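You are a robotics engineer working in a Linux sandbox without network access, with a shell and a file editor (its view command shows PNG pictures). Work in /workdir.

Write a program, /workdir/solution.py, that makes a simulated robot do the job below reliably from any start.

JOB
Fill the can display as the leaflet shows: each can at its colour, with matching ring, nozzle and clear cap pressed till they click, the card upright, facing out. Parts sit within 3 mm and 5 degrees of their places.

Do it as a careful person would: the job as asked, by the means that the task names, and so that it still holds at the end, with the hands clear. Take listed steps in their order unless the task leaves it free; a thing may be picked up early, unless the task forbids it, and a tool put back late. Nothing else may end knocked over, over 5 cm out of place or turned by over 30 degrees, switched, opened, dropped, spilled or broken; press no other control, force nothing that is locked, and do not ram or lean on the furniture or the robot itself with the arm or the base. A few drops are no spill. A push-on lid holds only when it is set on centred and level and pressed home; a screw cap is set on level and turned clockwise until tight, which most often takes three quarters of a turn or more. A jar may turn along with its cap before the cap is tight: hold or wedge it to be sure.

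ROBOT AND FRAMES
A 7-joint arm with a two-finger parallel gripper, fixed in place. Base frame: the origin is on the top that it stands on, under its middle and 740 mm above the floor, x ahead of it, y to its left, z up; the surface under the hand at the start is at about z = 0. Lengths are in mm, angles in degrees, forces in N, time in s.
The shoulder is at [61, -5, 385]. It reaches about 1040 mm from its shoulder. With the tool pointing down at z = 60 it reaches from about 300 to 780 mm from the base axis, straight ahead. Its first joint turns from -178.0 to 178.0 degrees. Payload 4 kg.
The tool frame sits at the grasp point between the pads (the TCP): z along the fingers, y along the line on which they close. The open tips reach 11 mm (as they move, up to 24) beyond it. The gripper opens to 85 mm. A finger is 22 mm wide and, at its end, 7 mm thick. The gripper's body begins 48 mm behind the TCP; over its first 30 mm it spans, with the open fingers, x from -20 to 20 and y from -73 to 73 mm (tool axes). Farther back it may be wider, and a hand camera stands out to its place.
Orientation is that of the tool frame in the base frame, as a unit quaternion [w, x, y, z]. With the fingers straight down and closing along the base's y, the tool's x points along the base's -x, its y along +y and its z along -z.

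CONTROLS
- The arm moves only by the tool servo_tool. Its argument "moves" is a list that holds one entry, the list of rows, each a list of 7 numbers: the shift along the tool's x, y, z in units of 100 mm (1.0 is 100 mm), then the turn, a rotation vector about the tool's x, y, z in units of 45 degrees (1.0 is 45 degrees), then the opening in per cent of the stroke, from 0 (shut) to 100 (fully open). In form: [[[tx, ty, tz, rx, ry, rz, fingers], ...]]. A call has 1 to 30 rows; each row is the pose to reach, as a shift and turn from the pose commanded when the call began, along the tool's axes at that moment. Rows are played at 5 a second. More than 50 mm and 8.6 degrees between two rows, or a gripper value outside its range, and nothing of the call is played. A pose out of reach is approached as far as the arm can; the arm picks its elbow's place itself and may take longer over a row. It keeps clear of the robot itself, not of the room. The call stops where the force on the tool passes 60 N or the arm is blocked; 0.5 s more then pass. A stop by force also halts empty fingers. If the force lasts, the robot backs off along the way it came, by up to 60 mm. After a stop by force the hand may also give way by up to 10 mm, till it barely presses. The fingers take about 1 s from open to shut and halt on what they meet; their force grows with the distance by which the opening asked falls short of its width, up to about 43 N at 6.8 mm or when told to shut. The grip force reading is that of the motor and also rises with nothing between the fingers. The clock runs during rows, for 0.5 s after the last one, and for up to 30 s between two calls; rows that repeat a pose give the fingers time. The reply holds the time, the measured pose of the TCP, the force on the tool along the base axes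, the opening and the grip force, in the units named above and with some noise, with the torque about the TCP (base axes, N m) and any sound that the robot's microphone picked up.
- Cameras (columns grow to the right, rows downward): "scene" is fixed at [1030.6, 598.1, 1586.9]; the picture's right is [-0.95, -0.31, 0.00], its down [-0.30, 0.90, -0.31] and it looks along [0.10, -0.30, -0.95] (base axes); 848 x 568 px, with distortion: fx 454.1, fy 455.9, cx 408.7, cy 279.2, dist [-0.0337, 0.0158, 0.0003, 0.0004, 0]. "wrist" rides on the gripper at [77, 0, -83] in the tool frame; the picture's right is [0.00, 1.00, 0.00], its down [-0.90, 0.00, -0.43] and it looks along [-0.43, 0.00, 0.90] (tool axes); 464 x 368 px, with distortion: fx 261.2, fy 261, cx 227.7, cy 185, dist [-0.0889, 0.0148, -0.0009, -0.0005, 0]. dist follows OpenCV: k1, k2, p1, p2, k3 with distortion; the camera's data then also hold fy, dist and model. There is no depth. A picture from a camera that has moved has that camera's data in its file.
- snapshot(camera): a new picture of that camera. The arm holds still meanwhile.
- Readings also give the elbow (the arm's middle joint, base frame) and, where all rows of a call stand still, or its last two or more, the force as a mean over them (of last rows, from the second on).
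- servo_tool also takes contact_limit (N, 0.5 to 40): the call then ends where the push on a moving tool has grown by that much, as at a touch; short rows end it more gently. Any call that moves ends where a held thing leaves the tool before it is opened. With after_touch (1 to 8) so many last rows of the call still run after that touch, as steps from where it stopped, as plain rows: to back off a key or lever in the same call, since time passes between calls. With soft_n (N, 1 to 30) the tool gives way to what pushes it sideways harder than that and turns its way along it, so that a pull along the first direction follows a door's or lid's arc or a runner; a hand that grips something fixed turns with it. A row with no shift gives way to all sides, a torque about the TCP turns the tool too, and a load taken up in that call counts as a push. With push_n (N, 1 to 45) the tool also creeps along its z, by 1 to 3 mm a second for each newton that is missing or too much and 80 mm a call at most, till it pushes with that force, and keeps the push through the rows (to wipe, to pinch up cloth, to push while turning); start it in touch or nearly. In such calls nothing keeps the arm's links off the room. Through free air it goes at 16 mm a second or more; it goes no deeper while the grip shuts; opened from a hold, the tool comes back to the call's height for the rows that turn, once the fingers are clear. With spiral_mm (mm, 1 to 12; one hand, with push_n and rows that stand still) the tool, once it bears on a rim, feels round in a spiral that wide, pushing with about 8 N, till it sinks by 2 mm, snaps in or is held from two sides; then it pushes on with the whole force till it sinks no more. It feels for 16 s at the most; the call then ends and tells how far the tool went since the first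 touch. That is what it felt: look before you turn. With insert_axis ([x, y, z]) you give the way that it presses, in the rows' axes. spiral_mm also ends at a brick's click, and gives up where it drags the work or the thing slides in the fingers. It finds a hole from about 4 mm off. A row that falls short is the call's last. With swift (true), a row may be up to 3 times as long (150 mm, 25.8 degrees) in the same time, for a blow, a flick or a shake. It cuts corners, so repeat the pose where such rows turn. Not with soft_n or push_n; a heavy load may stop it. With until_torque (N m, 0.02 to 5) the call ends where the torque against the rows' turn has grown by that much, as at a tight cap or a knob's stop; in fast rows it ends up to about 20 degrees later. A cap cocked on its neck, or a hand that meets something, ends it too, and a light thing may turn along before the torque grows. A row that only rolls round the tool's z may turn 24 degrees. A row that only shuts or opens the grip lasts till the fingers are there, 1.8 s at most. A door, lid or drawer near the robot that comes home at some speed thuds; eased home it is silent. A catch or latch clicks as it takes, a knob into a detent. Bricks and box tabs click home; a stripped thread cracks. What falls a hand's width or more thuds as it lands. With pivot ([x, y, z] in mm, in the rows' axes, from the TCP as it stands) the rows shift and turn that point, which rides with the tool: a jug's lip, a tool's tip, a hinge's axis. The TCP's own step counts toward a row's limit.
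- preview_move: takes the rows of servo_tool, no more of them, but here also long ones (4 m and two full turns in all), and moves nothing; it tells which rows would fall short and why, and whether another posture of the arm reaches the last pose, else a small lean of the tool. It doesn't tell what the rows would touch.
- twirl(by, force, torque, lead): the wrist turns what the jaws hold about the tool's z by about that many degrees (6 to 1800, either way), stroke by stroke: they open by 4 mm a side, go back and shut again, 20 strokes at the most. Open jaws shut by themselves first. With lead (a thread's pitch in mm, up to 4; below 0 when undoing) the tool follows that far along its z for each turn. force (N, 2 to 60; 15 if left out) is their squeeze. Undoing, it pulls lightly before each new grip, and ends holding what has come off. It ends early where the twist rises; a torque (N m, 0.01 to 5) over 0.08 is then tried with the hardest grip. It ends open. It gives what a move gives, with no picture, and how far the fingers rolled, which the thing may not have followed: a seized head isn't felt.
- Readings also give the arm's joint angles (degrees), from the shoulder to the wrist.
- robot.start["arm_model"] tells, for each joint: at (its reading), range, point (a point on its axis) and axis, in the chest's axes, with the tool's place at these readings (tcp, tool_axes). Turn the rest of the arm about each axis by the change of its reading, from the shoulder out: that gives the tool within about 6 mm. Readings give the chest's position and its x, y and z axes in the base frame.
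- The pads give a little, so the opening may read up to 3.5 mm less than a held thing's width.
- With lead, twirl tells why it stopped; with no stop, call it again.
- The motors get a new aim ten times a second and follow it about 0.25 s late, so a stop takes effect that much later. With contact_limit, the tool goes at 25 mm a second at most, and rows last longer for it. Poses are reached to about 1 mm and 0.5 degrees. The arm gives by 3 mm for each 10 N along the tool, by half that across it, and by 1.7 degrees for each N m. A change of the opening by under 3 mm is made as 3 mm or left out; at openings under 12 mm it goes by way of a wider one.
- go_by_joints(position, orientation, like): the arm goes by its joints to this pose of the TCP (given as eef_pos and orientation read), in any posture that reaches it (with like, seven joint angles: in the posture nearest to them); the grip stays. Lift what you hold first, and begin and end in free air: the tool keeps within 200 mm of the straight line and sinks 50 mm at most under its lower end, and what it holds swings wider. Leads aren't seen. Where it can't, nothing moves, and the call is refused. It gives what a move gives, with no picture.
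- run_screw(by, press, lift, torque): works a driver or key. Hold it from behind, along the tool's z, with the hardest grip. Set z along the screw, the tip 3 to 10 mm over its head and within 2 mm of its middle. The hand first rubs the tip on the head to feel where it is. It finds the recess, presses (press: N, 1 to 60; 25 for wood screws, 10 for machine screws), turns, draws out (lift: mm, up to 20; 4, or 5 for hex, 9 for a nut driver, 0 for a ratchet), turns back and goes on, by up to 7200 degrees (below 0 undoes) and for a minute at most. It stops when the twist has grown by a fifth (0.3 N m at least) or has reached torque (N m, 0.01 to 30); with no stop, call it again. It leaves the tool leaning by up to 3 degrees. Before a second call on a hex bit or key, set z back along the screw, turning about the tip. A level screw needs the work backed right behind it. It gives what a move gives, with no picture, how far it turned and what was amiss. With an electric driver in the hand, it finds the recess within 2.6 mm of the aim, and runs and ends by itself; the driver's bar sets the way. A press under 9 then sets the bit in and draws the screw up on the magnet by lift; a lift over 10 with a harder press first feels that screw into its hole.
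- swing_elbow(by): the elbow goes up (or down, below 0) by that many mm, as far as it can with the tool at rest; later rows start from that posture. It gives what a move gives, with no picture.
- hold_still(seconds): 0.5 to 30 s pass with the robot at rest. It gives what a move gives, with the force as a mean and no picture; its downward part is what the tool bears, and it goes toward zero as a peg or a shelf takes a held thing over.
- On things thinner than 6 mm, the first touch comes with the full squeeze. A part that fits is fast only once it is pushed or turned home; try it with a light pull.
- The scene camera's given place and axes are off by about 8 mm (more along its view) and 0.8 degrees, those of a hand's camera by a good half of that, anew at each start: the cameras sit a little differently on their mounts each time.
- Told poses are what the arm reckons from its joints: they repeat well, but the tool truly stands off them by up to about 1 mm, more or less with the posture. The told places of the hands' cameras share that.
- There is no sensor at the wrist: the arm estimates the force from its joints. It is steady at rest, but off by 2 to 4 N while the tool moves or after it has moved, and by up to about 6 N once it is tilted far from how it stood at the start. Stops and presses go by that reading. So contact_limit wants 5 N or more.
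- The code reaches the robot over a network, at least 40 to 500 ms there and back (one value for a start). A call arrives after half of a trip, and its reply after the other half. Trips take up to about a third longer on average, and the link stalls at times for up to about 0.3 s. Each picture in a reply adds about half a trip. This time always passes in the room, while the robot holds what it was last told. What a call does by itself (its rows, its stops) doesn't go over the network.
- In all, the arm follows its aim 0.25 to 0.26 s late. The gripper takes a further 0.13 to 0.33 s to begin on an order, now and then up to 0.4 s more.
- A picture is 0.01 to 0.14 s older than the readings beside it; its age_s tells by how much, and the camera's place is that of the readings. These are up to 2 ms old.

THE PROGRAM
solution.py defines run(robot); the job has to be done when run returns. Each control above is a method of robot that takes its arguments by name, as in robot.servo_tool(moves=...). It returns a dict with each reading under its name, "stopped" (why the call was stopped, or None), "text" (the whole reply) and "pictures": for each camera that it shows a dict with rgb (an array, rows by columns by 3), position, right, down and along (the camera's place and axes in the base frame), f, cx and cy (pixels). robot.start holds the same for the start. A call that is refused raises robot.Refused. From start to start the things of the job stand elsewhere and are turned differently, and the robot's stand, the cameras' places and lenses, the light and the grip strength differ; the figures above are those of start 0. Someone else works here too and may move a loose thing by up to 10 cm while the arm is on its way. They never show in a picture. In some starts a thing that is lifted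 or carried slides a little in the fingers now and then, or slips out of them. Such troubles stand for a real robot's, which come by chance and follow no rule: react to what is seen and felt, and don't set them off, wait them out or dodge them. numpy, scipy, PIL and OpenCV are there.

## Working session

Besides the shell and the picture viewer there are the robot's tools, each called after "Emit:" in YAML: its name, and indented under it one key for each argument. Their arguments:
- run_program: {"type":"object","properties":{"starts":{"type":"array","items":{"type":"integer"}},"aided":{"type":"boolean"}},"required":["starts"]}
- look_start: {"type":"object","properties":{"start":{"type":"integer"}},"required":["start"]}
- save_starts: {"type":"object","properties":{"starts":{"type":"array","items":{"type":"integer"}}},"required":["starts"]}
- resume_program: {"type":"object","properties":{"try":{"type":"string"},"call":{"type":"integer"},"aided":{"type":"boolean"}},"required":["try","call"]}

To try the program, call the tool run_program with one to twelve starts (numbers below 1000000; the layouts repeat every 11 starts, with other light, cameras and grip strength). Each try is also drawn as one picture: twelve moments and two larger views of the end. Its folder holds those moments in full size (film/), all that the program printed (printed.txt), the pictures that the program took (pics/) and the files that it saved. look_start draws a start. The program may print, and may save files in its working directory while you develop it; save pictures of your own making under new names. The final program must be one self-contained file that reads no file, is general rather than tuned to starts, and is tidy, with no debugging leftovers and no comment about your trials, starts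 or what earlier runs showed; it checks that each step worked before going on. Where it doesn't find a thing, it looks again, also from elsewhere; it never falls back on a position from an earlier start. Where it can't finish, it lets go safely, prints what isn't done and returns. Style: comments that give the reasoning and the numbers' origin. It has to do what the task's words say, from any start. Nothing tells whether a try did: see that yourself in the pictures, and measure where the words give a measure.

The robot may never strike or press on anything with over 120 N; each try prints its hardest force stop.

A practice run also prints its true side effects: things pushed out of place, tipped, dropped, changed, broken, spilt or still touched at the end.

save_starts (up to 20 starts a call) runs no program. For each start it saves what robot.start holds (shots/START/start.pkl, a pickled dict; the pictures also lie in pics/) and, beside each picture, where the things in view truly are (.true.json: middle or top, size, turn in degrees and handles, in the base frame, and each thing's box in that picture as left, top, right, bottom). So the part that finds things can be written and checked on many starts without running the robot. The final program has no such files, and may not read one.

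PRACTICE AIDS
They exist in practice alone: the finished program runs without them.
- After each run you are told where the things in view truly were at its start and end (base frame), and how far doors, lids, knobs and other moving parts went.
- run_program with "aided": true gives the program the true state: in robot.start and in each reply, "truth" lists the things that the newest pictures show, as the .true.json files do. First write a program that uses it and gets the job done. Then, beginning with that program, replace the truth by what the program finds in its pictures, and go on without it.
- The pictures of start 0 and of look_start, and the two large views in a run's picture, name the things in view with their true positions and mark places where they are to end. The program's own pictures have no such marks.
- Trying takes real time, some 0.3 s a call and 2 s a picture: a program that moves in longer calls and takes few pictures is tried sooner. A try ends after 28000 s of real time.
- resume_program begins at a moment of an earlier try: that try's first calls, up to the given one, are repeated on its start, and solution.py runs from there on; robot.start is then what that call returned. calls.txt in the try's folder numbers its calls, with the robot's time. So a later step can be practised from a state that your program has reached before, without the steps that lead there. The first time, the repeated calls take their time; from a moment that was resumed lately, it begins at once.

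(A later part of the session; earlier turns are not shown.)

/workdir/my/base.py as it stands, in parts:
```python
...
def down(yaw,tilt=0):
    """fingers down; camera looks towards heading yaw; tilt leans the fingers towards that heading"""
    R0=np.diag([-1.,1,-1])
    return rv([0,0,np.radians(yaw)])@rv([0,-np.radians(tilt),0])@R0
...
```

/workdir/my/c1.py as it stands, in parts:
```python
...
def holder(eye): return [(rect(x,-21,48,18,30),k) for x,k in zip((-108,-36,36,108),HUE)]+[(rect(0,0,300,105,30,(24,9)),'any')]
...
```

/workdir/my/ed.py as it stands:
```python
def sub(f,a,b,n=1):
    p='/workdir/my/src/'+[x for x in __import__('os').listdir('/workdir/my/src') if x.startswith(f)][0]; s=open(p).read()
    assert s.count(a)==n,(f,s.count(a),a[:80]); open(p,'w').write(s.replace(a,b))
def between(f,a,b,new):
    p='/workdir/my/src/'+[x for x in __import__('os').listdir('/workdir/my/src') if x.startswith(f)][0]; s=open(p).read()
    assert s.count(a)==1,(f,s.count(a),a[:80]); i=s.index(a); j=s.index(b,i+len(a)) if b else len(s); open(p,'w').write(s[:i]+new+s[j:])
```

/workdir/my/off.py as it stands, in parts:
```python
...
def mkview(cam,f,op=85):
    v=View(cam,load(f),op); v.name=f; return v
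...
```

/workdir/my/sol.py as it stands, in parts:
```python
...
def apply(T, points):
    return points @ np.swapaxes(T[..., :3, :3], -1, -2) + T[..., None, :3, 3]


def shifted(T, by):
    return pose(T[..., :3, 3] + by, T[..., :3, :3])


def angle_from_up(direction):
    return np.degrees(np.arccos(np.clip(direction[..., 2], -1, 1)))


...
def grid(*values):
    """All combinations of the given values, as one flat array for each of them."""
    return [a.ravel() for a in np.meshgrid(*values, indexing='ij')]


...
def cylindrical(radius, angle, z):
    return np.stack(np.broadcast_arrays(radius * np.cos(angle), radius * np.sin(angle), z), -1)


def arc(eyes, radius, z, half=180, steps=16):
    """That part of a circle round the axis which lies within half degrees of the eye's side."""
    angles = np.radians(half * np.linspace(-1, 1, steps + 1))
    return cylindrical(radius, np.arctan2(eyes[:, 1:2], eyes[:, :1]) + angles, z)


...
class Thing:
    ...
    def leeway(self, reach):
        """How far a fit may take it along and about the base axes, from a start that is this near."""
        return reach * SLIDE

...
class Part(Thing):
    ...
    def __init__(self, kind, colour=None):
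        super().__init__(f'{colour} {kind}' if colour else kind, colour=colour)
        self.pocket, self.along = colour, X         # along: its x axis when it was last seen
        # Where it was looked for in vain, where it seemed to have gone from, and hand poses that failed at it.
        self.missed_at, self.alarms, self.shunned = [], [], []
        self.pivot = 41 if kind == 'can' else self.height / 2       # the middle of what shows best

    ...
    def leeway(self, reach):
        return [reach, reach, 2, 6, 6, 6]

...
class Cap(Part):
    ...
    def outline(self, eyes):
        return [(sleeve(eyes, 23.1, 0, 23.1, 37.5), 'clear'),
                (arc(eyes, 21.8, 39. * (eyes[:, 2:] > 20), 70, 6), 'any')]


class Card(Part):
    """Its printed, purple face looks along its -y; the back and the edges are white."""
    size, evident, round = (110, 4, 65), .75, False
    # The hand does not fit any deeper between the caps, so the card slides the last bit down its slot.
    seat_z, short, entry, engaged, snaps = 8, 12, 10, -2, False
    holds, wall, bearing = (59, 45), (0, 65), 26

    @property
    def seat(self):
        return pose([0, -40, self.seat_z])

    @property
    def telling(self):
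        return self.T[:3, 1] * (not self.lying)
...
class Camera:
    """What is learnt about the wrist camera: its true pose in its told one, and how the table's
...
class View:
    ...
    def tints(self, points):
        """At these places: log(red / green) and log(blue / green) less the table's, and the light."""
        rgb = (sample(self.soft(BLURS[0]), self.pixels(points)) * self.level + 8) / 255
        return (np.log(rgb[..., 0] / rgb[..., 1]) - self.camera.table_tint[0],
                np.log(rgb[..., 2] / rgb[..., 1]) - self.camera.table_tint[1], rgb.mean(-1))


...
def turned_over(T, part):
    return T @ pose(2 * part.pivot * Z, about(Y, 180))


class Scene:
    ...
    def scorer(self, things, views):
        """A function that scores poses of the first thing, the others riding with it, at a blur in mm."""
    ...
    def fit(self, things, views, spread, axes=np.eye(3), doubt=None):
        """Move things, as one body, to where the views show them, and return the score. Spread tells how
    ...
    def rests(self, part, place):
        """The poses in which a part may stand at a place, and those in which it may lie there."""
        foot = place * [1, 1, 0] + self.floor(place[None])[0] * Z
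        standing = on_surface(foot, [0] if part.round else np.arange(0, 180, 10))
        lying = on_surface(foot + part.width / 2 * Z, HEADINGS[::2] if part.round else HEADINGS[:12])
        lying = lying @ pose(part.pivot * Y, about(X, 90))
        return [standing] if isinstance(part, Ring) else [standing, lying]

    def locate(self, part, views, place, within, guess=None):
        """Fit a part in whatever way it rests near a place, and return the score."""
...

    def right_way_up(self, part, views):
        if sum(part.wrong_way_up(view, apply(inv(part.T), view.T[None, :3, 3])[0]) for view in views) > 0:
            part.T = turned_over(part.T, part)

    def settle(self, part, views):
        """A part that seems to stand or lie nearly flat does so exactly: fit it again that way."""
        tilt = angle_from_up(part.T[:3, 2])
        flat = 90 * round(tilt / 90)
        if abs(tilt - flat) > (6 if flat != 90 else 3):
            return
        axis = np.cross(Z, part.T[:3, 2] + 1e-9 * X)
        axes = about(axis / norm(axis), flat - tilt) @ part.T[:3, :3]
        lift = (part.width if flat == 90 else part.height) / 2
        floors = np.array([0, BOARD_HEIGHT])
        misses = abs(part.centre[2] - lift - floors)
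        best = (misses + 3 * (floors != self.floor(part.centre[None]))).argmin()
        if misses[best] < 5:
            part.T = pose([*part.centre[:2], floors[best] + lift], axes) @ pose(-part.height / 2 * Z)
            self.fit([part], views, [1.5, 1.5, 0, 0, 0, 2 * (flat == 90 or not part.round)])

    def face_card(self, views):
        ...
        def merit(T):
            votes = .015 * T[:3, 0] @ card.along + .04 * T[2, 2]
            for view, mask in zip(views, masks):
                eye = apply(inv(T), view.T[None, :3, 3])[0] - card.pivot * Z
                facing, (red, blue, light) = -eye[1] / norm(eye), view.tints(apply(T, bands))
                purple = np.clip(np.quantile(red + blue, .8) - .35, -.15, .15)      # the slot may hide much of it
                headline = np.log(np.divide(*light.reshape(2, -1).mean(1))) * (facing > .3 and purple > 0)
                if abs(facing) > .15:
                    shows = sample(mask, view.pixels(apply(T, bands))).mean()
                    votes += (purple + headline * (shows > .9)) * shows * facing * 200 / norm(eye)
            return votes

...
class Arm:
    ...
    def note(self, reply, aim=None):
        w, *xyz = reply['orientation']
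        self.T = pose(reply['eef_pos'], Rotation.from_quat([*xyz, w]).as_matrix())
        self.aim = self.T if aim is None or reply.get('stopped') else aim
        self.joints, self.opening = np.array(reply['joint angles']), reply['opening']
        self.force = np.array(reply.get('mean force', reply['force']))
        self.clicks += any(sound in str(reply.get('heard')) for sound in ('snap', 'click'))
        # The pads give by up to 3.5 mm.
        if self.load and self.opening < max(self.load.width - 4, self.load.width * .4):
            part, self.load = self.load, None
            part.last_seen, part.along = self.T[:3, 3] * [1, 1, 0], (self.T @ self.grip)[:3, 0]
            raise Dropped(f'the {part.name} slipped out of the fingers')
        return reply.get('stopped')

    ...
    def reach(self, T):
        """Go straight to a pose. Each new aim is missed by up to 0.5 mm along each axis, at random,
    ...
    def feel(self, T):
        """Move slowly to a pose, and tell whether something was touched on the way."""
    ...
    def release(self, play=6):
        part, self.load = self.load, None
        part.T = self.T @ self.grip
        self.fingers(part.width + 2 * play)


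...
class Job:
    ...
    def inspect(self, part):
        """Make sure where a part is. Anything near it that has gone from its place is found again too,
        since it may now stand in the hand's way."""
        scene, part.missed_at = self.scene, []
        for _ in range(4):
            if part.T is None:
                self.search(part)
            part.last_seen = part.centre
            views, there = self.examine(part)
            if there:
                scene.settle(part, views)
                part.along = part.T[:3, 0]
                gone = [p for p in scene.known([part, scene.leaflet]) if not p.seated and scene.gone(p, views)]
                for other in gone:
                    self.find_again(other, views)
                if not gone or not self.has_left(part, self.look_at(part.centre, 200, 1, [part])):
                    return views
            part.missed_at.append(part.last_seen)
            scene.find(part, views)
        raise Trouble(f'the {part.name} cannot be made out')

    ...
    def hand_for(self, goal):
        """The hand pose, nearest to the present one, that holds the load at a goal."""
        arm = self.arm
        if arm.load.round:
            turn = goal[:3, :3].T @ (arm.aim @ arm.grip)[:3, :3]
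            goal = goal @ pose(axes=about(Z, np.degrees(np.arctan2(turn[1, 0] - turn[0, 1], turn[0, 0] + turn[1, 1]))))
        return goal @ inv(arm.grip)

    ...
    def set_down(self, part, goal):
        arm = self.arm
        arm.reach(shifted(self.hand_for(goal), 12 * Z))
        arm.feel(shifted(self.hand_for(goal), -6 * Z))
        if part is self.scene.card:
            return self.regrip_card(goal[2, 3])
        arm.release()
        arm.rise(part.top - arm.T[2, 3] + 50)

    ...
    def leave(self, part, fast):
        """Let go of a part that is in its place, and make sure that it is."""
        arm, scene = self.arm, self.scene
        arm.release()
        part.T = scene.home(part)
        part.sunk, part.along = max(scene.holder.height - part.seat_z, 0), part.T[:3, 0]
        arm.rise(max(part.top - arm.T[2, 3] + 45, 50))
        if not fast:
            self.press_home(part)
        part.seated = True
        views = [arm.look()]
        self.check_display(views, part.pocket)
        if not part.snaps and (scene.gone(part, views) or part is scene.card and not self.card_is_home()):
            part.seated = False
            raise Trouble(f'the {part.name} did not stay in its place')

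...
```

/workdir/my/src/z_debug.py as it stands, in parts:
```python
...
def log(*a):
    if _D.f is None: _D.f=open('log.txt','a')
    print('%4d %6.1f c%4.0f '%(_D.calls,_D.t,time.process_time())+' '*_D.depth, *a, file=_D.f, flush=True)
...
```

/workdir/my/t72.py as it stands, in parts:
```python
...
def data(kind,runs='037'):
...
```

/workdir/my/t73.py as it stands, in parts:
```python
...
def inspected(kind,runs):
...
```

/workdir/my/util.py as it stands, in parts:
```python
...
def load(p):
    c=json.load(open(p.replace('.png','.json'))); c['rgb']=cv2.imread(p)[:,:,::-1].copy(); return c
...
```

```bash
cd /workdir/my; cat src/z_debug.py src/z_exp3.py; cat t72.py t73.py; cat ov.py; cat build.py
```

```text
# ===== development only =====
import os, pickle, time, traceback
np.set_printoptions(suppress=True, precision=1, linewidth=200)
cv2.setNumThreads(1)
_MAXT=12
_MODE=open('/workdir/my/mode.txt').read().split()
class _D: troubles=0; calls=0; t=0; depth=0; truth=None; states={}; job=None; f=None; pic=0; cands=[]
def log(*a):
    if _D.f is None: _D.f=open('log.txt','a')
    print('%4d %6.1f c%4.0f '%(_D.calls,_D.t,time.process_time())+' '*_D.depth, *a, file=_D.f, flush=True)
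class _Robot:
    def __init__(s, r): s._r=r; s.start=r.start; s.Refused=r.Refused
    def __getattr__(s, n):
        def call(**k):
            try: r=getattr(s._r,n)(**k)
            except s.Refused as e:
                _D.calls+=1; log('REFUSED',n,e); raise
            _D.calls+=1; _D.t=r.get('time',_D.t)
            if r.get('truth') is not None and n=='snapshot': _D.truth=r['truth']
            if n=='snapshot': _D.pic=_D.calls; log('pic',_D.calls)
            else:
                log('.',n[:5],len(k['moves'][0]) if 'moves' in k else '', 'T' if 'contact_limit' in k else '',np.array(r['eef_pos']),'F',np.array(r.get('mean force',r['force'])),'op',r['opening'],'g',r['gripper_force'],
                    'q',np.round(r['joint angles']).astype(int) if n[0]=='g' else '', r['stopped'] or '', r.get('heard') or '')
            return r
        return call
def _name(n):
    for a,b in ((' pocket',''),(' colour',''),('spray ',''),('clear over',''),('can display ',''),('display ','')): n=n.replace(a,b)
    return n
def _true(p,T=None):
    if _D.truth is None: return ''
    T=p.T if T is None else T
    if T is None: return 'lost'
    tr=_D.truth; 
    if isinstance(tr,dict): tr=tr.get('things') or [t for v in tr.values() for t in (v['things'] if isinstance(v,dict) else v)]
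    c=[t for t in tr if _name(t['name'])==p.name]
    if not c: return 'nt'
    ce=T[:3,3]+T[:3,2]*p.height/2
    t=min(c,key=lambda t:norm(ce-t['centre']))
    dy='' if p.round else ' dyaw%.1f'%((np.degrees(np.arctan2(T[1,0],T[0,0]))-t['yaw']+180)%360-180)
    return 'ERR %s tilt %.0f/%.0f%s'%(ce-t['centre'],angle_from_up(T[:3,2]),t.get('tilt',0),dy)
def _desc(p,T=None):
    T=p.T if T is None else T
    if T is None: return p.name+' None'
    return '%s %s t%.0f y%.0f %s'%(p.name,T[:3,3]+T[:3,2]*p.height/2,angle_from_up(T[:3,2]),np.degrees(np.arctan2(T[1,0],T[0,0])),_true(p,T))
def _wrap(cls,name,after=None,enter=True):
    if not hasattr(cls,name): return
    f=getattr(cls,name)
    def g(self,*a,**k):
        if enter: log('>',name,*[x.name if isinstance(x,Thing) else x for x in a if isinstance(x,(Thing,str,int,float))]); _D.depth+=1
        try: r=f(self,*a,**k)
        except Trouble as e:
            if not hasattr(e,'told'):
                e.told=1; log('!! TROUBLE',e); _D.troubles+=1
                if _D.troubles>=_MAXT: raise RuntimeError('too many troubles')
            raise
        finally: _D.depth-=enter
        if after: after(self,r,*a)
        return r
    setattr(cls,name,g)
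def _snap(sc):
    return dict(stand=[(f.T,tuple(f.size)) for f in sc.fixtures[3:]],offset=sc.camera.offset,tint=copy.copy(sc.camera.table_tint),table=sc.table and (sc.table.T,tuple(sc.table.size)),boards=[(b.T,tuple(b.size)) for b in sc.boards],
                things=[{k:copy.deepcopy(v) for k,v in vars(t).items() if k!='original'} for t in (sc.leaflet,sc.holder,*sc.parts)])
def _restore(sc,s):
    sc.fixtures+=[Thing('stand',*f) for f in s.get('stand',[])]
    sc.camera.offset,sc.camera.table_tint,sc.table=s['offset'],s['tint'],Thing('table',*s['table']); sc.boards=[Thing('board',T,z) for T,z in s['boards']]
    for t,d in zip((sc.leaflet,sc.holder,*sc.parts),s['things']): vars(t).update(d)
def _fit(sc,r,things,views,*a):
    s=_snap(sc)
    for v in views[-3:]: _D.states[v.n]=dict(s,opening=v.opening,subject=things[0].name,held=[(h.name,h.T) for h in v.held])
def _look(arm,v): v.n=_D.pic; _D.states[v.n]=dict(_snap(arm.scene),opening=v.opening,subject=None,held=[(h.name,h.T) for h in v.held])
def _dump(): pickle.dump(_D.states,open('states.pkl','wb'))
def _lean(T): return 'lean%.0f head%.0f'%(angle_from_up(-T[:3,2]),np.degrees(np.arctan2(T[1,1],T[0,1]))-90)
_wrap(Scene,'fit',_fit,False); _wrap(Arm,'look',_look,False)
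_wrap(Scene,'calibrate',lambda s,r,*a:log('offset',s.camera.offset[:3,3],turn_between(np.eye(4),s.camera.offset),_desc(s.holder)),False)
_wrap(Scene,'find',lambda s,r,p,*a:log('find',[_desc(q) for q in s.parts if q.name==p.name and not q.seated]),False)
_wrap(Scene,'locate',None,False)
Scene.report_candidate=lambda s,p,pl,score,pr,vi: pr>.3 and log('   cand',p.name,p.centre.round(),'t%.0f s%.0f p%.2f v%.1f'%(angle_from_up(p.T[:3,2]),score,pr,vi))
Scene.report_merit=lambda s,m: log('leaflet',m*100,s.leaflet.T[:2,3])
_wrap(Job,'card_is_home',lambda j,r:log('card home',r,_desc(j.scene.card),(inv(j.scene.home(j.scene.card))@j.scene.card.T)[:3,3]))
Job.report_grip=lambda j,P,sc,v: log('gripfit',' | '.join('%s p%.0f s%s'%((inv(P[0])@T)[[0,2],3],turn_between(P[0],T)[1],s.round()) for T,s in zip(P,sc.T)))
for n in 'survey sweep search find_again pick deliver set_down regrip_card insert leave press_home withdraw drag_card turn_card tip_card_up lay_card_down'.split(): _wrap(Job,n)
_wrap(Job,'lead_card_in',lambda j,r,*a:log('led',r))
_wrap(Job,'inspect',lambda j,r,p:log('=',_desc(p),'pres',[round(float(j.scene.presence(p,[v])[0]),2) for v in r]))
_wrap(Job,'check_place',lambda j,r,p,v:log('place',_desc(p),'pres %.2f %.2f'%j.scene.presence(p,v[-1:])),False)
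_wrap(Job,'check_grip',lambda j,r,v:log('grip',j.arm.grip[:3,3],'pitch %.1f'%np.degrees(np.arctan2(j.arm.grip[0,2],j.arm.grip[2,2])),_desc(j.arm.load,v.tool@j.arm.grip)),False)
_wrap(Job,'check_display',lambda j,r,v,pk:log('display',r,_desc(j.scene.holder),'pres %.2f %.2f'%j.scene.presence(j.scene.holder,v[-1:]),[_desc(p) for p in j.scene.stack(pk)[:1]]),False)
_wrap(Planner,'take',lambda s,r,p,*a:a or r[1] is None or log('take c%.1f'%r[0],r[1][:3,3],_lean(r[1]),'q',r[2].round()),False)
_wrap(Planner,'bring',lambda s,r,p,*a:log('bring',r[0],r[1][:3,3],_lean(r[1]),'q',r[2].round()),False)
_wrap(Arm,'take',lambda s,r,p:log('took',s.grip[:3,3],'pitch %.1f'%np.degrees(np.arctan2(s.grip[0,2],s.grip[2,2]))),False)
_wrap(Arm,'press',lambda s,r,*a:log('pressed',r),False)
_fp=Job.fit_part
def _fit_part(j,p):
    if p.seated: return
    pickle.dump(dict(_snap(j.scene),asked=j.arm.asked),open('ck_%d.pkl'%_D.calls,'wb')); _dump()
    log('#### PART',p.name,p.pocket); _fp(j,p)
Job.fit_part=_fit_part
def _report(j):
    for p in j.scene.known([j.scene.leaflet]): log('SURVEY',_desc(p))
    log('SURVEY lost',[p.name for p in j.scene.parts if p.T is None])
_wrap(Job,'survey',lambda j,r:_report(j),False)
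if 'survey' in _MODE:
    def _fill(j):
        j.survey(); _dump()
        for p in j.scene.parts[3:]:
            try: j.inspect(p)
            except Trouble: pass
    Job.fill=_fill
_run=run
def run(robot):
    r=_Robot(robot); _D.t=robot.start['time']
    if robot.start['time']>1:
        path=min((l.split() for l in open('/workdir/my/resume.txt') if l.strip()),key=lambda l:abs(float(l[1])-robot.start['time']))[0]; _D.calls=int(path.split('_')[-1][:-4])
        def survey(j):
            s=pickle.load(open(path,'rb')); _restore(j.scene,s); j.arm.asked=s['asked']; j.arm.unknown_below=0
        Job.survey=survey
    try: _run(r)
    except Exception:
        log(traceback.format_exc()); print(traceback.format_exc()[-200:])
    finally: _dump(); log('END')

def _fill(j):
    j.survey(); sc,arm,pl=j.scene,j.arm,j.planner
    def look(p):
        arm.fingers(STROKE); views=[]
        side=p.telling
        for s in (.4,-.4): views+=j.glance(p.centre,165+p.height/2,1,[p],views,s*side)
        if not p.lying: views+=j.glance(p.centre,165+p.height/2,1,[p],views)
        else: views+=j.glance(p.centre,165+p.height/2,2,[p],views)
        sc.choose(p,views,[p.T],5); sc.settle(p,views); sc.fit([p],views[:1],[.01]*6)
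        log('DATA',p.name,'|',[v.n for v in views],'|',p.T.round(4).tolist(),'|',_desc(p))
    def move(p,goal):
        cost,tool,above=pl.take(p,[(goal,0)])
        if tool is None: log('no plan'); return False
        log('plan',cost,_lean(tool))
        arm.fingers(p.width+2*PLAY); arm.travel(above); arm.reach(shifted(tool,12*Z)); arm.feel(tool); arm.reach(tool); arm.take(p); arm.rise(90)
        cost,tool,above=pl.put(p,goal,goal(p),arm.grip); log('put',cost,_lean(tool))
        g=tool@arm.grip; arm.travel(above); j.set_down(p,g); return True
    def inverted(p): return turned_over(pl.standing_poses(p),p)
    def lying(p):
        places, bearings = pl.spare_places(p, 25)
        poses = on_surface(places + p.width / 2 * Z, bearings + np.arange(0, 360, 90)).reshape(-1, 4, 4)@ pose(-p.height / 2 * X, about(Y, 90))
        return np.vstack([poses, poses @ pose(axes=about(Z, 180))])
    for kind in (Ring,Cap):
        ps=[p for p in sc.parts if isinstance(p,kind) and p.T is not None]
        for i,p in enumerate(ps[:3]):
            try:
                j.inspect(p); look(p)
                if not move(p,lying): continue
                look(p)
                if i>0 and move(p,inverted): look(p)
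            except Trouble as e:
                if arm.load: j.withdraw()
    _dump(); pickle.dump(dict(_snap(j.scene),asked=j.arm.asked),open('ck_%d.pkl'%_D.calls,'wb'))
Job.fill=_fill
Job.withdraw=lambda j:(j.arm.load and j.arm.release())
from ov import *
import re
def data(kind,runs='037'):
    for d in sorted(glob.glob(f'/workdir/runs/{runs}*')):
        if not os.path.exists(d+'/states.pkl'): continue
        S=pickle.load(open(d+'/states.pkl','rb'))
        for l in open(d+'/log.txt'):
            if 'DATA' in l and kind in l.split('|')[0]:
                a=l.split('|'); name=a[0].split('DATA')[1].strip(); ns=eval(a[1]); T=np.array(eval(a[2]))
                sc=restore(S[ns[0]]); p=min((p for p in sc.parts if p.name==name and p.T is not None),key=lambda p:norm(p.T[:3,3]-T[:3,3])); p.T=T
                for q in sc.parts: q.alarms=[]
                yield d[-2:],sc,p,[getview(d,n,sc,S[n]) for n in ns]
if __name__=='__main__':
    ims=[]
    lo,hi=map(int,sys.argv[2:4])
    for s,sc,p,vs in data(sys.argv[1]):
        if lo<=angle_from_up(p.T[:3,2])<=hi:
            for v in vs[:int(sys.argv[4])]:
                a=v.pixels(apply(p.T,p.skin())); c=(a.min(0)+a.max(0))/2; h=(a.max(0)-a.min(0)).max()/2*1.2+4
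                im=overlay(v,[],233/2/h,None,tuple(c-h),(233,233)); e=apply(inv(p.T),v.T[None,:3,3])[0]-p.pivot*Z
                cv2.putText(im,'%s t%.0f f%.1f'%(s,angle_from_up(p.T[:3,2]),e[2]/norm(e)),(3,15),0,.5,(255,255,0),1); ims.append(im)
    montage(ims[:36],6,'/workdir/my/a.png')
from t72 import *
def inspected(kind,runs):
    for d in sorted(glob.glob(f'/workdir/runs/{runs}*')):
        if not os.path.exists(d+'/states.pkl'): continue
        S=pickle.load(open(d+'/states.pkl','rb')); ns=[]
        for l in open(d+'/log.txt'):
            if '> inspect' in l or ' find [' in l: ns=[]
            if ' pic ' in l: ns.append(int(l.split()[0]))
            m=re.search(r' = ([a-z ]*%s) \[(.*?)\]'%kind,l)
            if m and len(ns)>1:
                c=np.array(m.group(2).split(),float); ns=ns[:2]
                sc=restore(S[ns[0]]); ps=[p for p in sc.parts if p.name==m.group(1) and p.T is not None]
                if not ps: continue
                p=min(ps,key=lambda p:norm(p.centre-c))
                if norm(p.centre-c)>2 or c[2]>60: continue
                if 'tilt' in l and l.split('tilt ')[1].split()[0].endswith('/180') and not p.toppled: p.T=turned_over(p.T,p)
                yield d[-2:],sc,p,[getview(d,n,sc,S[n]) for n in ns]
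if __name__=='__main__':
  import itertools as it
  for s,sc,p,vs in it.chain(data('ring'),inspected('ring','036')):
    vs=vs[:2] if not p.lying else vs; T=p.T; out=[]
    for p.T in (T,turned_over(T,p)):
        a=sc.fit([p],vs,p.leeway(2)); t=angle_from_up(p.T[:3,2]); sc.settle(p,vs); b=sc.scorer([p],vs)(p.T[None],.5)[0]; out+=[a,b,t]
    print(s,p.name[0],'t%.0f'%angle_from_up(T[:3,2]),'%.3f %.3f'%(out[0]/out[3],out[1]/out[4]),end=' | ')
# python my/ov.py RUN n1,n2,... [cols] [z]   overlays of a run's pictures with the scene as fitted
from off import *
import pickle
def restore(s):
    sc=Scene(); sc.camera.offset,sc.camera.table_tint,sc.table=s['offset'],s['tint'],Thing('table',*s['table']) if isinstance(s['table'],tuple) else None; sc.boards=[Thing('board',T,z) for T,z in s['boards']]
    for t,d in zip((sc.leaflet,sc.holder,*sc.parts),s['things']): vars(t).update(d)
    sc.fixtures+=[Thing('stand',*f) for f in s.get('stand',[])]
    return sc
def rundir(r): return glob.glob(f'/workdir/runs/{r}*')[0] if not os.path.isdir(f'/workdir/runs/{r}') else f'/workdir/runs/{r}'
def picfile(d,n):
    ns=[int(l.split()[0]) for l in open(d+'/log.txt') if ' pic ' in l]
    fs=sorted(glob.glob(d+'/pics/*wrist.png'),key=lambda f:int(os.path.basename(f).split('_')[0]))
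    return fs[-len(ns):][ns.index(n)]
def getview(d,n,sc,st):
    v=mkview(sc.camera,picfile(d,n),st['opening']); v.n=n
    for name,T in st['held']:
        o=next((p for p in sc.parts if p.name==name and p.T is None),None) or min((p for p in sc.parts if p.name==name),key=lambda p:norm(p.T-T))
        h=copy.copy(o); h.T=T; h.gripped=True; v.held.append(h)
    return v
if __name__=='__main__':
    d=rundir(sys.argv[1]); S=pickle.load(open(d+'/states.pkl','rb')); ims=[]
    a=sys.argv[2]
    ns=[n for n in S if int(a.split('-')[0])<=n<=int(a.split('-')[1])] if '-' in a else map(int,a.split(','))
    cols=int(sys.argv[3]) if len(sys.argv)>3 else 3
    for n in ns:
        st=S[n]; sc=restore(st); v=getview(d,n,sc,st)
        sub=[t for t in sc.known() if t.name==st['subject']]
        if len(sys.argv)>4 and sub:
            t=min(sub,key=lambda t:norm(t.centre-v.tool[:3,3])); im=zoom(v,t,px=1400//cols)
        else: im=overlay(v,sc.known()+v.held,min(1400/cols/464,2))
        cv2.putText(im,str(n),(5,20),0,.7,(255,255,0),2); ims.append(im)
    montage(ims,cols,'/workdir/my/a.png')
import glob,sys
fs=sorted(glob.glob('/workdir/my/src/[a-y]_*.py')); s=''.join(open(f).read() for f in fs)
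open('/workdir/my/sol.py','w').write(s)
if len(sys.argv)>1:
    if sys.argv[1]!='final': s+='\n\n'+''.join(open(f'/workdir/my/src/z_{n}.py').read() for n in sys.argv[1:])
    open('/workdir/solution.py','w').write(s)
```

```bash
cd /workdir/my; python build.py; python t72.py cap 170 180 2; cp a.png b.png; python t72.py cap 0 20 1; cat off.py | head -60
```

```text
import sys,glob,json,time,os,subprocess; sys.path.insert(0,'/workdir/my')
os.environ['OMP_NUM_THREADS']=os.environ['OPENBLAS_NUM_THREADS']='1'
import cv2; cv2.setNumThreads(1)
subprocess.run([sys.executable,'/workdir/my/build.py'])
from sol import *
from util import load,montage
np.set_printoptions(suppress=True,precision=1,linewidth=170)
def truth(s): return json.load(open(f'/workdir/shots/{s%11}/pics/000_scene.true.json'))['things']
def mkview(cam,f,op=85):
    v=View(cam,load(f),op); v.name=f; return v
def overlay(v,things,k=1.,mask=None,box=None,size=None):
    box=box or (0,0); size=size or (int(464*k),int(368*k))
    rgb=v.rgb if mask is None else np.uint8(v.rgb*(.55+.45*mask[...,None]))
    im=cv2.warpAffine(rgb,np.array([[k,0,-k*box[0]],[0,k,-k*box[1]]],float),size,flags=cv2.INTER_CUBIC)
    for t in things:
        if t.T is None: continue
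        e=apply(inv(t.T),v.T[None,:3,3])
        for P,c in (t.outline(e) if hasattr(t,'outline') else [(rectangle(0,0,*t.size,(12,12)),0)]):
            for p in (v.pixels(apply(t.T,P.reshape(-1,3)))-box)*k:
                if abs(p).max()<3000: cv2.circle(im,(int(p[0]*8),int(p[1]*8)),7,(255,0,255) if c else (0,255,255),-1,cv2.LINE_AA,3)
    return im
def zoom(v,t,others=(),mask=None,px=380):
    a=v.pixels(apply(t.T,t.skin())); c=(a.min(0)+a.max(0))/2; h=(a.max(0)-a.min(0)).max()/2*1.3+6
    return overlay(v,[t,*others],px/2/h,mask,tuple(c-h),(px,px))
def errs(sc,s):
    out=[]
    for t in truth(s):
        n=t['name'].replace(' pocket','').replace(' colour','').replace('spray ','').replace('clear over','').replace('can display ','').replace('display ','')
        c=[p for p in sc.known() if p.name==n]
        if not c: out.append(f'{n} MISSING'); continue
        p=min(c,key=lambda p:norm(p.centre-t['centre'])); e=norm(p.centre-t['centre']); dt=angle_from_up(p.T[:3,2])-t['tilt']
        dy=(np.degrees(np.arctan2(p.T[1,0],p.T[0,0]))-t['yaw']+180)%360-180 if not p.round else 0
        if e>3 or abs(dt)>4 or abs(dy)>2: out.append(f'{n} {p.centre-t["centre"]} dt{dt:.0f} dy{dy:.0f}')
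    return out
```

View /workdir/my/b.png

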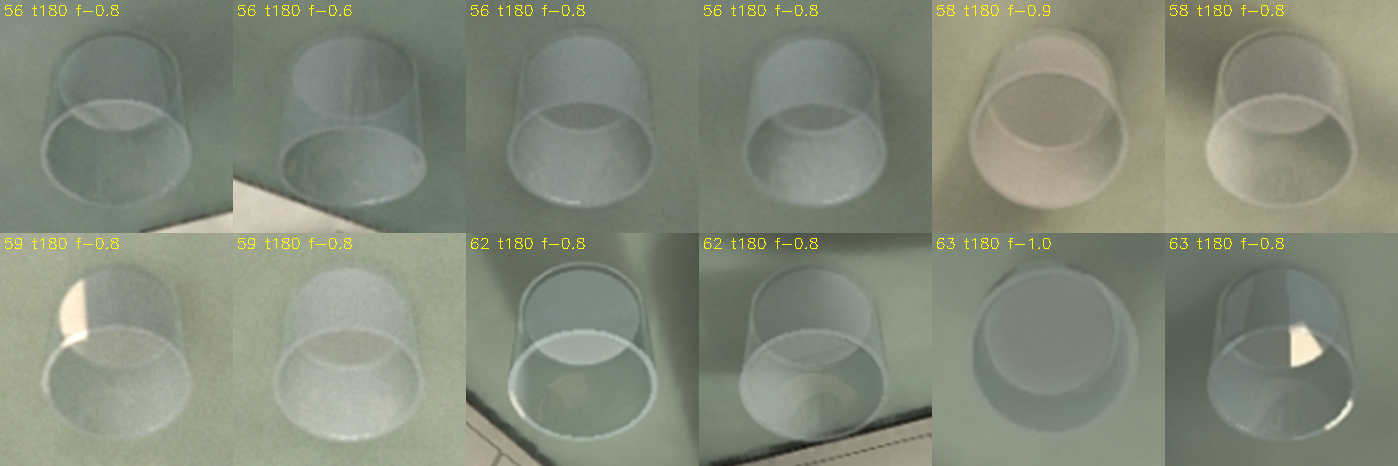

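View /workdir/my/a.png

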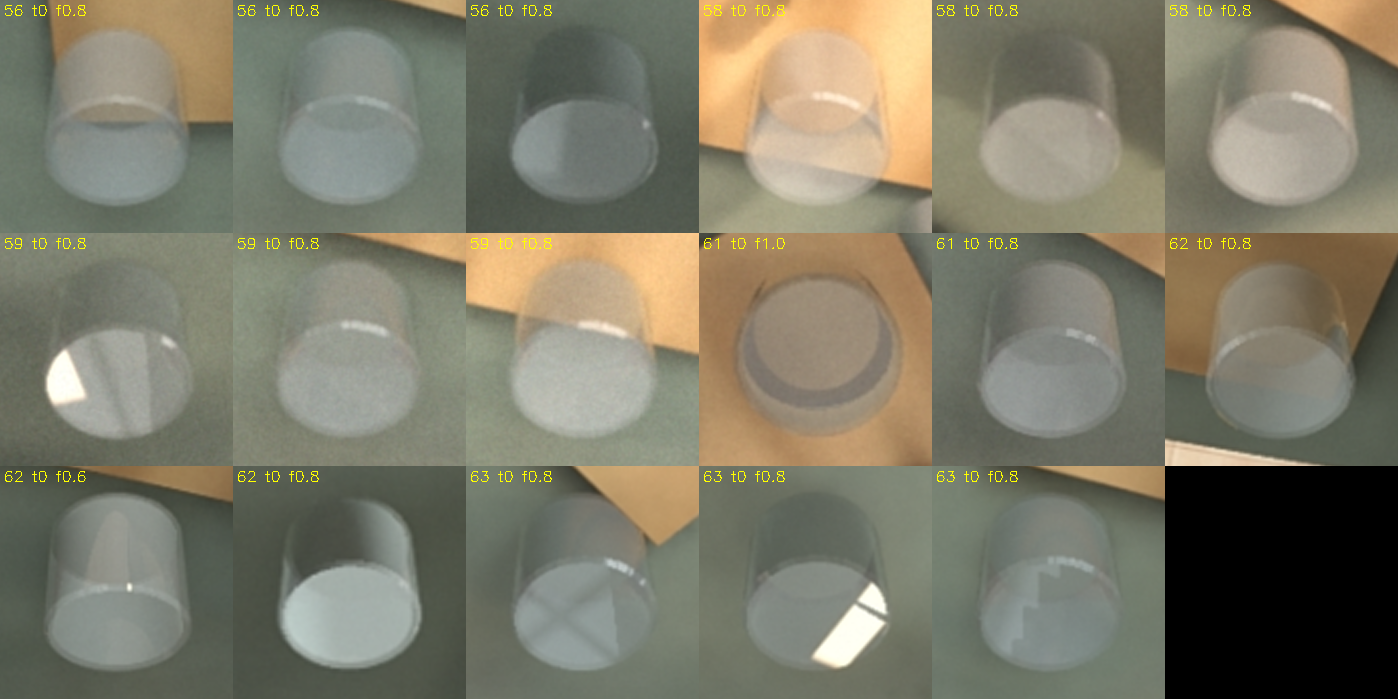

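```bash
cd /workdir/my; cat > t74.py <<'E'
from t73 import *
import itertools as it
rows=[]
for s,sc,p,vs in it.chain(data('cap'),inspected('cap','036')):
    if p.lying: continue
    invd=p.toppled
    T=turned_over(p.T,p) if invd else p.T
    p.T=T; sc.fit([p],vs[:2],p.leeway(2)); sc.settle(p,vs[:2])
    rows.append((s,invd,p.T.copy(),[(v.name,v.opening,v.camera.offset,v.camera.table_tint) for v in vs]))
pickle.dump(rows,open('caps.pkl','wb')); print(len(rows),sum(r[1] for r in rows))
E
python t74.py
cat > t75.py <<'E'
from ov import *
rows=pickle.load(open('caps.pkl','rb'))
def views(r):
    out=[]
    for f,op,off,tint in r[3]:
        c=Camera(); c.offset,c.table_tint=off,tint; out.append(mkview(c,f,op))
    return out
if __name__=='__main__':
  for r in rows:
    o=[]
    for v in views(r)[:2]:
        eye=apply(inv(r[2]),v.T[None,:3,3])[0]; a0=np.arctan2(eye[1],eye[0])
        ang=a0+np.radians(np.arange(0,360,10)); rs=np.arange(17,27.1,.5)
        P=cylindrical(rs[:,None],ang[None],39.)
        red,blue,light=v.tints(apply(r[2],P.reshape(-1,3))); L=np.log(light).reshape(len(rs),-1); B=blue.reshape(len(rs),-1)
        far=abs((np.arange(0,360,10)+0)-180)<=110
        # ridge on the inner side
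        i=lambda x:int((x-17)*2)
        ridge=(L[i(21.5):i(23.5)].max(0)-L[i(19):i(20.5)].mean(0))
        ridgeB=(B[i(21.5):i(23)].mean(0)-B[i(19):i(20.5)].mean(0))
        step=(B[i(18):i(20.5)].mean(0)-B[i(24.5):].mean(0))
        # discs
        near=cylindrical(*grid([10,14,18],a0+np.pi+np.radians(np.arange(-60,61,15))),39.); fard=cylindrical(*grid([10,14,18],a0+np.radians(np.arange(-60,61,15))),1.)
        tn,tf=[np.median(np.array(v.tints(apply(r[2],q))),1) for q in (near,fard)]
        o.append([np.median(ridge[far]),np.median(ridgeB[far]),np.median(step[far]),(tn-tf)[1],np.log(tn[2]/tf[2]),eye[2]/norm(eye)])
    print(r[0],'INV' if r[1] else '   ',*(np.array(o)*100).round().astype(int))
E
python t75.py
```

```text
67 6
56     [-9 -3  9  8 -3 81] [-6 -4  8 11 25 81]
56     [-10  -4   7   3   7  81] [-7 -4  7  4 40 81]
56 INV [ 0 -2  3 -4  2 80] [-2 -2  4 -2 -1 67]
56     [-11  -3   7   5  31  81] [-9 -2  6  3 28 69]
56 INV [ 0 -1  7 -1  6 81] [-3 -2  6 -1 11 81]
58     [-7 -3  8 11 -3 83] [ 4 -9 18 15 22 93]
58     [-5 -4 10  2 49 83] [-11  -3   7   5  39  82]
58     [-13  -2   5   4  12  83] [-10  -4   8   4  31  93]
58 INV [ 1  0  6 -1  5 93] [ 6  0  4 -3 10 83]
59     [-12  -4   8   5  32  84] [-8 -3  7  5 39 83]
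59     [-10  -4   7   5   9  84] [-7 -3  7  5 25 93]
59 INV [ 2 -1  5 -1 13 84] [ 1 -1  5 -1  7 84]
59     [-9 -4  8 14  9 89] [-1 -8 14 10 44 83]
61     [ 1 -8 17  4 -6 98] [-9 -4  8 12 -1 82]
61     [-13  -4   7   4   9  81] [-5 -3  6  4 16 82]
62     [-9 -3  8 11 11 82] [-17  -3   9   8   3  82]
62     [-13  -3   8   1   0  70] [-10  -3   7   1   6  70]
62 INV [15  0  3 -6 -2 87] [-2 -2  4 -2  7 87]
62     [-19  -3  10   9  74  82] [-8 -3  8  6 49 92]
63     [-9 -4  8  5 27 84] [-12  -4   8   4  35  84]
63     [-12  -4   7   4  44  84] [-7 -3  8  2 21 71]
63     [-6 -4  8  4  9 83] [-7 -4 10  5 27 83]
63 INV [ 7 -1  3 -2 -2 97] [-2 -3  5 -2 13 88]
44     [-7 -4  9  6 40 81] [-8 -3  8  6 30 67]
44     [-5 -3  7  5 24 81] [-12  -3  10   5  22  81]
44     [-5 -4  9  5 24 91] [-8 -3  7  4 26 81]
44     [ 6 -8 16 15 21 91] [ -2 -10  20   6   9  81]
44     [ 2 -7 16  1 18 98] [-2 -3  8 16 14 81]
45     [-14  -2   5   3  62  82] [-11  -1   5   2  50  70]
45     [-11  -2   5   2  43  82] [-15  -3   7   2  17  83]
45     [-9 -3  6 13 10 82] [-8 -4  7 11  6 83]
45     [ 0 -7 18  6 19 92] [-9 -3  7  9 -4 83]
46     [-7 -2  6  5 34 70] [-12  -3   6   3  21  81]
46     [-4 -3  6  4 26 78] [-8 -3  6  2  4 71]
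46     [-6 -3  7  5 28 92] [-9 -4  8  3 13 82]
46     [-4 -7 17 10 20 92] [-10  -3   8  12   3  82]
47     [-18  -2   6   4  30  81] [-9 -3  6  5 36 81]
47     [-8 -4  8  3 34 92] [-15  -3   8   2  11  87]
47     [  4 -10  21  13  21  92] [-9 -4  8 10 -1 82]
47     [ 2 -8 16 13 14 92] [-9 -3  6 14 -1 81]
48     [-14  -3   8   5  30  83] [-7 -3  7  5 40 81]
48     [-10  -3   6   5  34  83] [-9 -4  7  5 13 83]
48     [ 2 -7 16  4 25 93] [-8 -3  7 16  5 83]
48     [-8 -3  8  6 30 93] [-9 -3  8  4 11 87]
50     [-8 -3  8  5 33 82] [-4 -3  6  5 30 92]
50     [ 9 -8 16  3 -4 98] [-6 -4  7  7  3 82]
50     [-6 -4  8 13 -6 82] [ 2 -8 18  4 -9 98]
50     [-8 -3  8 15 31 88] [-6 -3  6  9 19 69]
50     [-9 -3  7  2  6 82] [-5 -3  7  2 14 82]
50     [  0 -13  25  13   9  92] [ 5 -8 17 11 10 92]
51     [-4 -3  6  5 30 92] [-6 -2  7  5 39 82]
51     [ -5 -10  23  14  32  92] [-1 -6 20  5 12 82]
51     [-8 -2  7 12  1 87] [-4 -3  5 19  8 83]
51     [-7 -3  6  1  8 69] [-6 -3  6  1  6 69]
52     [-7 -3  8  4 21 82] [-4 -2  6  5 31 70]
52     [-3 -4  7  4 30 85] [-11  -4   7   5  18  88]
52     [ -3 -11  23  14  26  82] [ 6 -7 14 12 30 82]
52     [-5 -4  7  6 32 92] [-11  -4   8   3  13  83]
54     [-5 -3  6  5 29 82] [-3 -3  7  5 25 68]
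54     [-4 -3  6  5 29 82] [-3 -3  7  5 25 69]
54     [ 4 -9 18 16 20 92] [ -1 -10  20  16  22  82]
54     [-5 -4  7  0 -4 98] [-7 -4  8  3 14 82]
54     [-7 -4  9 12  0 82] [-2 -7 17  4  1 98]
55     [-5 -3  7  5 32 82] [-8 -3  7  6 28 69]
55     [-5 -5  9  5 23 92] [-6 -4 10  7 35 82]
55     [ 5 -9 17 16 19 92] [ -6 -12  24  14  24  82]
55     [-1 -8 17  0 13 98] [-2 -5  9 15  7 82]
```

```bash
cd /workdir/my; cat > e33.py <<'E'
from ed import *
sub('b',"""        self.pocket, self.along = colour, X         # along: its x axis when it was last seen
""","""        self.pocket, self.last_pose = colour, np.eye(4)
""")
sub('b',"""                (arc(eyes, 21.8, 39. * (eyes[:, 2:] > 20), 70, 6), 'any')]
""","""                (arc(eyes, 21.8, 39. * (eyes[:, 2:] > 20), 70, 6), 'any')]

    def wrong_way_up(self, view, eye):
        \"\"\"An open end has a thin, pale rim, and is less blue than the closed end behind it. Together these
        signs give over -0.04 where the open end is up, and under -0.1 where it is down.\"\"\"
        def tints(side, radii, z, half):
            points = np.vstack([arc(side * eye[None], radius, z, half) for radius in radii])
            _, blue, light = view.tints(apply(self.T, points))
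            return np.array([blue, np.log(light)])

        upper = 39 * (not self.toppled)
        rim, inside = tints(-1, [21.5, 22, 22.5, 23], upper, 110), tints(-1, [19, 20], upper, 110).mean(1)
        pale = np.median(rim[1].max(0) - inside[1]) + 2 * np.median(rim[0].mean(0) - inside[0])
        bluer = np.median(tints(-1, [10, 14, 18], upper, 60)[0]) - np.median(tints(1, [10, 14, 18], 39 - upper, 60)[0])
        return np.clip(pale - np.clip(bluer, -.04, .04) + .07, -.06, .06) * self.T[2, 2]
""")
sub('e',"""        return [standing] if isinstance(part, Ring) else [standing, lying]
""","""        return [standing, lying]
""")
between('e',"    def right_way_up(","    def settle(",'''    def right_way_up(self, part, views):
        if isinstance(part, (Ring, Cap)) and part.lying:
            # From the side their ends look alike. It is taken to point as it was laid, and is seen again standing.
            wrong = -part.T[:3, 2] @ part.last_pose[:3, 2]
        elif isinstance(part, Ring):
            # Only its slight taper tells. Upside down it matches 8 per cent better or more when fitted that way.
            start, scores = part.T, []
            for part.T in (start, turned_over(start, part)):
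                self.fit([part], views, part.leeway(2))
                self.settle(part, views)
                scores.append(self.scorer([part], views)(part.T[None], .5)[0] / (1 + .055 * part.toppled))
            part.T, wrong = start, scores[1] - scores[0]
        else:
            wrong = sum(part.wrong_way_up(view, apply(inv(part.T), view.T[None, :3, 3])[0]) for view in views)
        if wrong > 0:
            part.T = turned_over(part.T, part)

''')
sub('e',"votes = .015 * T[:3, 0] @ card.along","votes = .015 * T[:3, 0] @ card.last_pose[:3, 0]")
sub('f',"part.last_seen, part.along = self.T[:3, 3] * [1, 1, 0], (self.T @ self.grip)[:3, 0]","part.last_seen, part.last_pose = self.T[:3, 3] * [1, 1, 0], self.T @ self.grip")
sub('f',"        part.T = self.T @ self.grip\n","        part.T = part.last_pose = self.T @ self.grip\n")
sub('h',"part.along = part.T[:3, 0]","part.last_pose = part.T")
sub('h',"part.sunk, part.along = max(scene.holder.height - part.seat_z, 0), part.T[:3, 0]","part.sunk = max(scene.holder.height - part.seat_z, 0)")
E
python e33.py; grep -n "along" src/[a-h]*.py | grep -v '"""' | grep "\.along"; 
cat > t76.py <<'E'
from t73 import *
import itertools as it
kind=sys.argv[1]
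for s,sc,p,vs in it.chain(data(kind),inspected(kind,'03[456]')):
    if p.lying: continue
    vs=vs[:2]; T=p.T; p.last_pose=np.eye(4)
    p.T=turned_over(T,p) if p.toppled else T
    sc.locate(p,vs,p.centre,8+p.height/10,p.T); t0=angle_from_up(p.T[:3,2])
    if kind=='cap': w=sum(p.wrong_way_up(view, apply(inv(p.T), view.T[None, :3, 3])[0]) for view in vs)
    else:
        start,scores=p.T,[]
        for p.T in (start, turned_over(start, p)):
            sc.fit([p], vs, p.leeway(2)); sc.settle(p, vs); scores.append(sc.scorer([p], vs)(p.T[None], .5)[0])
        w=np.log(scores[1]/scores[0])
    print(s,'t%.0f/%.0f'%(angle_from_up(T[:3,2]),t0),'%.0f'%(w*100),end=' | ',flush=True)
E
ls /workdir/runs | cut -d_ -f1 | uniq -c | tail -12; python t76.py cap > o1.txt & sleep 2; python t76.py ring > o2.txt; wait; cat o1.txt; echo; echo; cat o2.txt
```

```text
      1 026
      1 027
      1 028
      1 029
      1 030
      1 031
      1 032
      1 033
      1 034
      1 035
     12 036
      7 037
56 t0/1 -12 | 56 t0/5 -12 | 56 t180/6 8 | 56 t0/3 -12 | 56 t180/2 -2 | 58 t0/2 -12 | 58 t0/3 -12 | 58 t0/7 -12 | 58 t180/4 6 | 59 t0/2 -12 | 59 t0/5 -12 | 59 t180/3 5 | 59 t0/7 -12 | 61 t0/3 -12 | 61 t0/5 -12 | 62 t0/5 -12 | 62 t0/5 -12 | 62 t180/8 8 | 62 t0/4 -12 | 63 t0/1 -12 | 63 t0/2 -12 | 63 t0/2 -12 | 63 t180/2 8 | 44 t0/3 -12 | 44 t0/1 -12 | 44 t0/3 -12 | 44 t0/2 -12 | 44 t0/1 -12 | 45 t2/2 -12 | 45 t0/1 -12 | 45 t0/5 -12 | 45 t0/2 -12 | 46 t0/2 -12 | 46 t7/7 -12 | 46 t0/1 -12 | 46 t0/4 -12 | 47 t0/4 -12 | 47 t4/7 -12 | 47 t0/2 -12 | 47 t0/5 -12 | 48 t0/2 -12 | 48 t0/6 -12 | 48 t0/4 -9 | 48 t0/6 -12 | 50 t0/3 -12 | 50 t0/5 -12 | 50 t0/2 -12 | 50 t13/13 -12 | 50 t0/1 -12 | 50 t0/3 -12 | 51 t0/2 -12 | 51 t0/5 -12 | 51 t0/5 -12 | 51 t0/5 -11 | 52 t0/2 -12 | 52 t6/6 -12 | 52 t0/3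 -12 | 52 t0/2 -12 | 54 t0/2 -12 | 54 t0/3 -12 | 54 t0/3 -12 | 54 t0/2 -11 | 54 t0/4 -12 | 55 t0/3 -12 | 55 t0/2 -12 | 55 t0/2 -12 | 55 t8/8 -12 | 

56 t0/3 -8 | 56 t0/1 -6 | 56 t180/4 17 | 56 t0/1 -12 | 56 t180/5 22 | 58 t0/1 -10 | 58 t0/1 -7 | 58 t0/1 -8 | 58 t180/8 12 | 59 t0/2 -10 | 59 t0/3 -0 | 59 t0/2 -11 | 61 t0/1 -20 | 61 t0/2 -9 | 61 t16/15 -13 | 61 t180/8 11 | 62 t0/1 -15 | 62 t0/2 -10 | 62 t0/1 -13 | 62 t180/7 12 | 63 t0/2 -14 | 63 t14/14 -6 | 63 t14/14 -6 | 63 t180/11 9 | 44 t0/2 -2 | 44 t0/1 -9 | 44 t0/2 -15 | 44 t14/14 -10 | 45 t0/3 -6 | 45 t0/1 -10 | 45 t0/2 -18 | 45 t0/1 -16 | 46 t14/14 -4 | 46 t0/1 -8 | 46 t0/1 -10 | 46 t0/1 -10 | 47 t0/3 -4 | 47 t0/2 -7 | 47 t0/1 -12 | 47 t0/1 -16 | 48 t0/3 -2 | 48 t0/1 -14 | 48 t0/2 -15 | 48 t0/2 -14 | 49 t0/1 -5 | 49 t0/1 -11 | 49 t0/1 -13 | 49 t14/14 -5 | 50 t0/2 -6 | 50 t0/3 -18 | 50 t0/1 -16 | 50 t0/1 -15 | 50 t17/17 -3 | 51 t0/2 -4 | 51 t0/1 -4 | 51 t0/0 -6 | 51 t0/3 -3 | 52 t15/15 -7 | 52 t0/2 -8 | 52 t0/1 -17 | 52 t0/2 -16 | 52 t14/14 -10 | 53 t0/2 -5 | 53 t22/22 -7 | 53 t173/7 8 | 54 t0/2 -6 | 54 t0/3 -8 | 54 t0/2 -12 | 54 t16/16 -9 | 55 t0/3 -5 | 55 t0/2 -11 | 55 t0/2 -21 | 55 t15/15 -11 | 
```

```bash
cd /workdir/my; cat > e34.py <<'E'
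from ed import *
sub('b',"+ .07, -.06, .06)","+ .09, -.06, .06)")
sub('b',"signs give over -0.04 where the open end is up, and under -0.1 where it is down.","signs give over -0.08 where the open end is up, and under -0.11 where it is down.")
between('e',"    def right_way_up(","    def settle(",'''    def right_way_up(self, part, views):
        ways = [part.T, turned_over(part.T, part)]
        if isinstance(part, (Ring, Cap)) and part.lying:
            # From the side their ends look alike. It is taken to point as it was laid, and is seen again standing.
            wrong = -part.T[:3, 2] @ part.last_pose[:3, 2]
        elif isinstance(part, Ring):
            # Only its slight taper tells. One that is upside down matches at least 8 per cent better that way.
            scores = []
            for i, part.T in enumerate(ways):
                self.fit([part], views, part.leeway(2))
                self.settle(part, views)
                ways[i] = part.T
                scores.append(self.scorer([part], views)(part.T[None], .5)[0] / (1 + .04 * part.toppled))
            wrong = scores[1] - scores[0]
        else:
            wrong = sum(part.wrong_way_up(view, apply(inv(part.T), view.T[None, :3, 3])[0]) for view in views)
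        part.T = ways[int(wrong > 0)]

''')
sub('h',"""        arm.reach(shifted(self.hand_for(goal), 12 * Z))
        arm.feel(shifted(self.hand_for(goal), -6 * Z))
""","""        arm.reach(shifted(self.hand_for(goal), 22 * Z))
        arm.feel(shifted(self.hand_for(goal), -6 * Z))
""")
E
python e34.py; grep -n "right_way_up" src/[a-h]*.py; grep -n "did not stay\|card home" /workdir/runs/036*/log.txt | head -30
```

```text
src/e_scene.py:307:    def right_way_up(self, part, views):
src/h_job.py:146:        scene.right_way_up(part, views)
/workdir/runs/036_start44/log.txt:1005: 572  959.3 c  88     card home True card [486.   77.4  40.7] t3 y-30 ERR [ 0.  -2.6 -0.3] tilt 3/0 dyaw-0.3 [-0.  -0.   0.3]
/workdir/runs/036_start45/log.txt:1056: 611 1379.1 c  97     card home True card [716.  113.2  39.2] t3 y124 ERR [ 1.   0.2 -1.8] tilt 3/0 dyaw-0.3 [ 0.   0.  -1.3]
/workdir/runs/036_start46/log.txt:1029: 597 1073.8 c  88     card home True card [672.8  30.3  41.1] t3 y23 ERR [ 1.8 -1.7  0.1] tilt 3/0 dyaw-0.1 [ 0.  -0.   0.6]
/workdir/runs/036_start47/log.txt:1028: 590 1122.0 c  91     card home False card [522.2 231.9  39.9] t0 y-7 ERR [ 0.2 -0.1 -1.1] tilt 0/3 dyaw-180.0 [ 0.   0.  -0.6]
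/workdir/runs/036_start47/log.txt:1029: 590 1122.0 c  91     !! TROUBLE the card did not stay in its place
/workdir/runs/036_start48/log.txt:1031: 591 1267.0 c  91     card home False card [583.5 122.1  40.9] t3 y-39 ERR [ 0.5  1.1 -0.1] tilt 3/0 dyaw-180.0 [ 0.  -0.   0.5]
/workdir/runs/036_start48/log.txt:1032: 591 1267.0 c  91     !! TROUBLE the card did not stay in its place
/workdir/runs/036_start50/log.txt:1178: 686 1355.2 c  95     card home False card [355.7 361.1  40.7] t4 y8 ERR [-0.3  2.1 -0.3] tilt 4/0 dyaw-179.9 [-0.  -0.   0.3]
/workdir/runs/036_start50/log.txt:1179: 686 1355.2 c  95     !! TROUBLE the card did not stay in its place
/workdir/runs/036_start51/log.txt:1125: 665 1134.3 c  99     card home False card [421.1 331.8  38.6] t2 y-109 ERR [-1.9  0.8 -2.4] tilt 2/3 dyaw179.9 [ 0.   0.  -1.9]
/workdir/runs/036_start51/log.txt:1126: 665 1134.3 c  99     !! TROUBLE the card did not stay in its place
/workdir/runs/036_start52/log.txt:1149: 677 1308.6 c  98     card home False card [615.7  68.5  36.8] t4 y67 ERR [-1.3 -1.5 -4.2] tilt 4/3 dyaw179.5 [ 0.  -0.  -3.6]
/workdir/runs/036_start52/log.txt:1150: 677 1308.6 c  98     !! TROUBLE the card did not stay in its place
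/workdir/runs/036_start54/log.txt:999: 574  964.0 c  79     card home False card [496.2 -80.6  39.7] t1 y-57 ERR [ 0.2  0.4 -1.3] tilt 1/3 dyaw179.8 [ 0.   0.  -0.8]
/workdir/runs/036_start54/log.txt:1000: 574  964.0 c  79     !! TROUBLE the card did not stay in its place
/workdir/runs/036_start55/log.txt:1009: 582 1100.2 c  96     card home True card [484.   78.7  40.5] t1 y-30 ERR [-1.  -0.3 -0.5] tilt 1/3 dyaw-0.4 [-0.  0.  0.]
```

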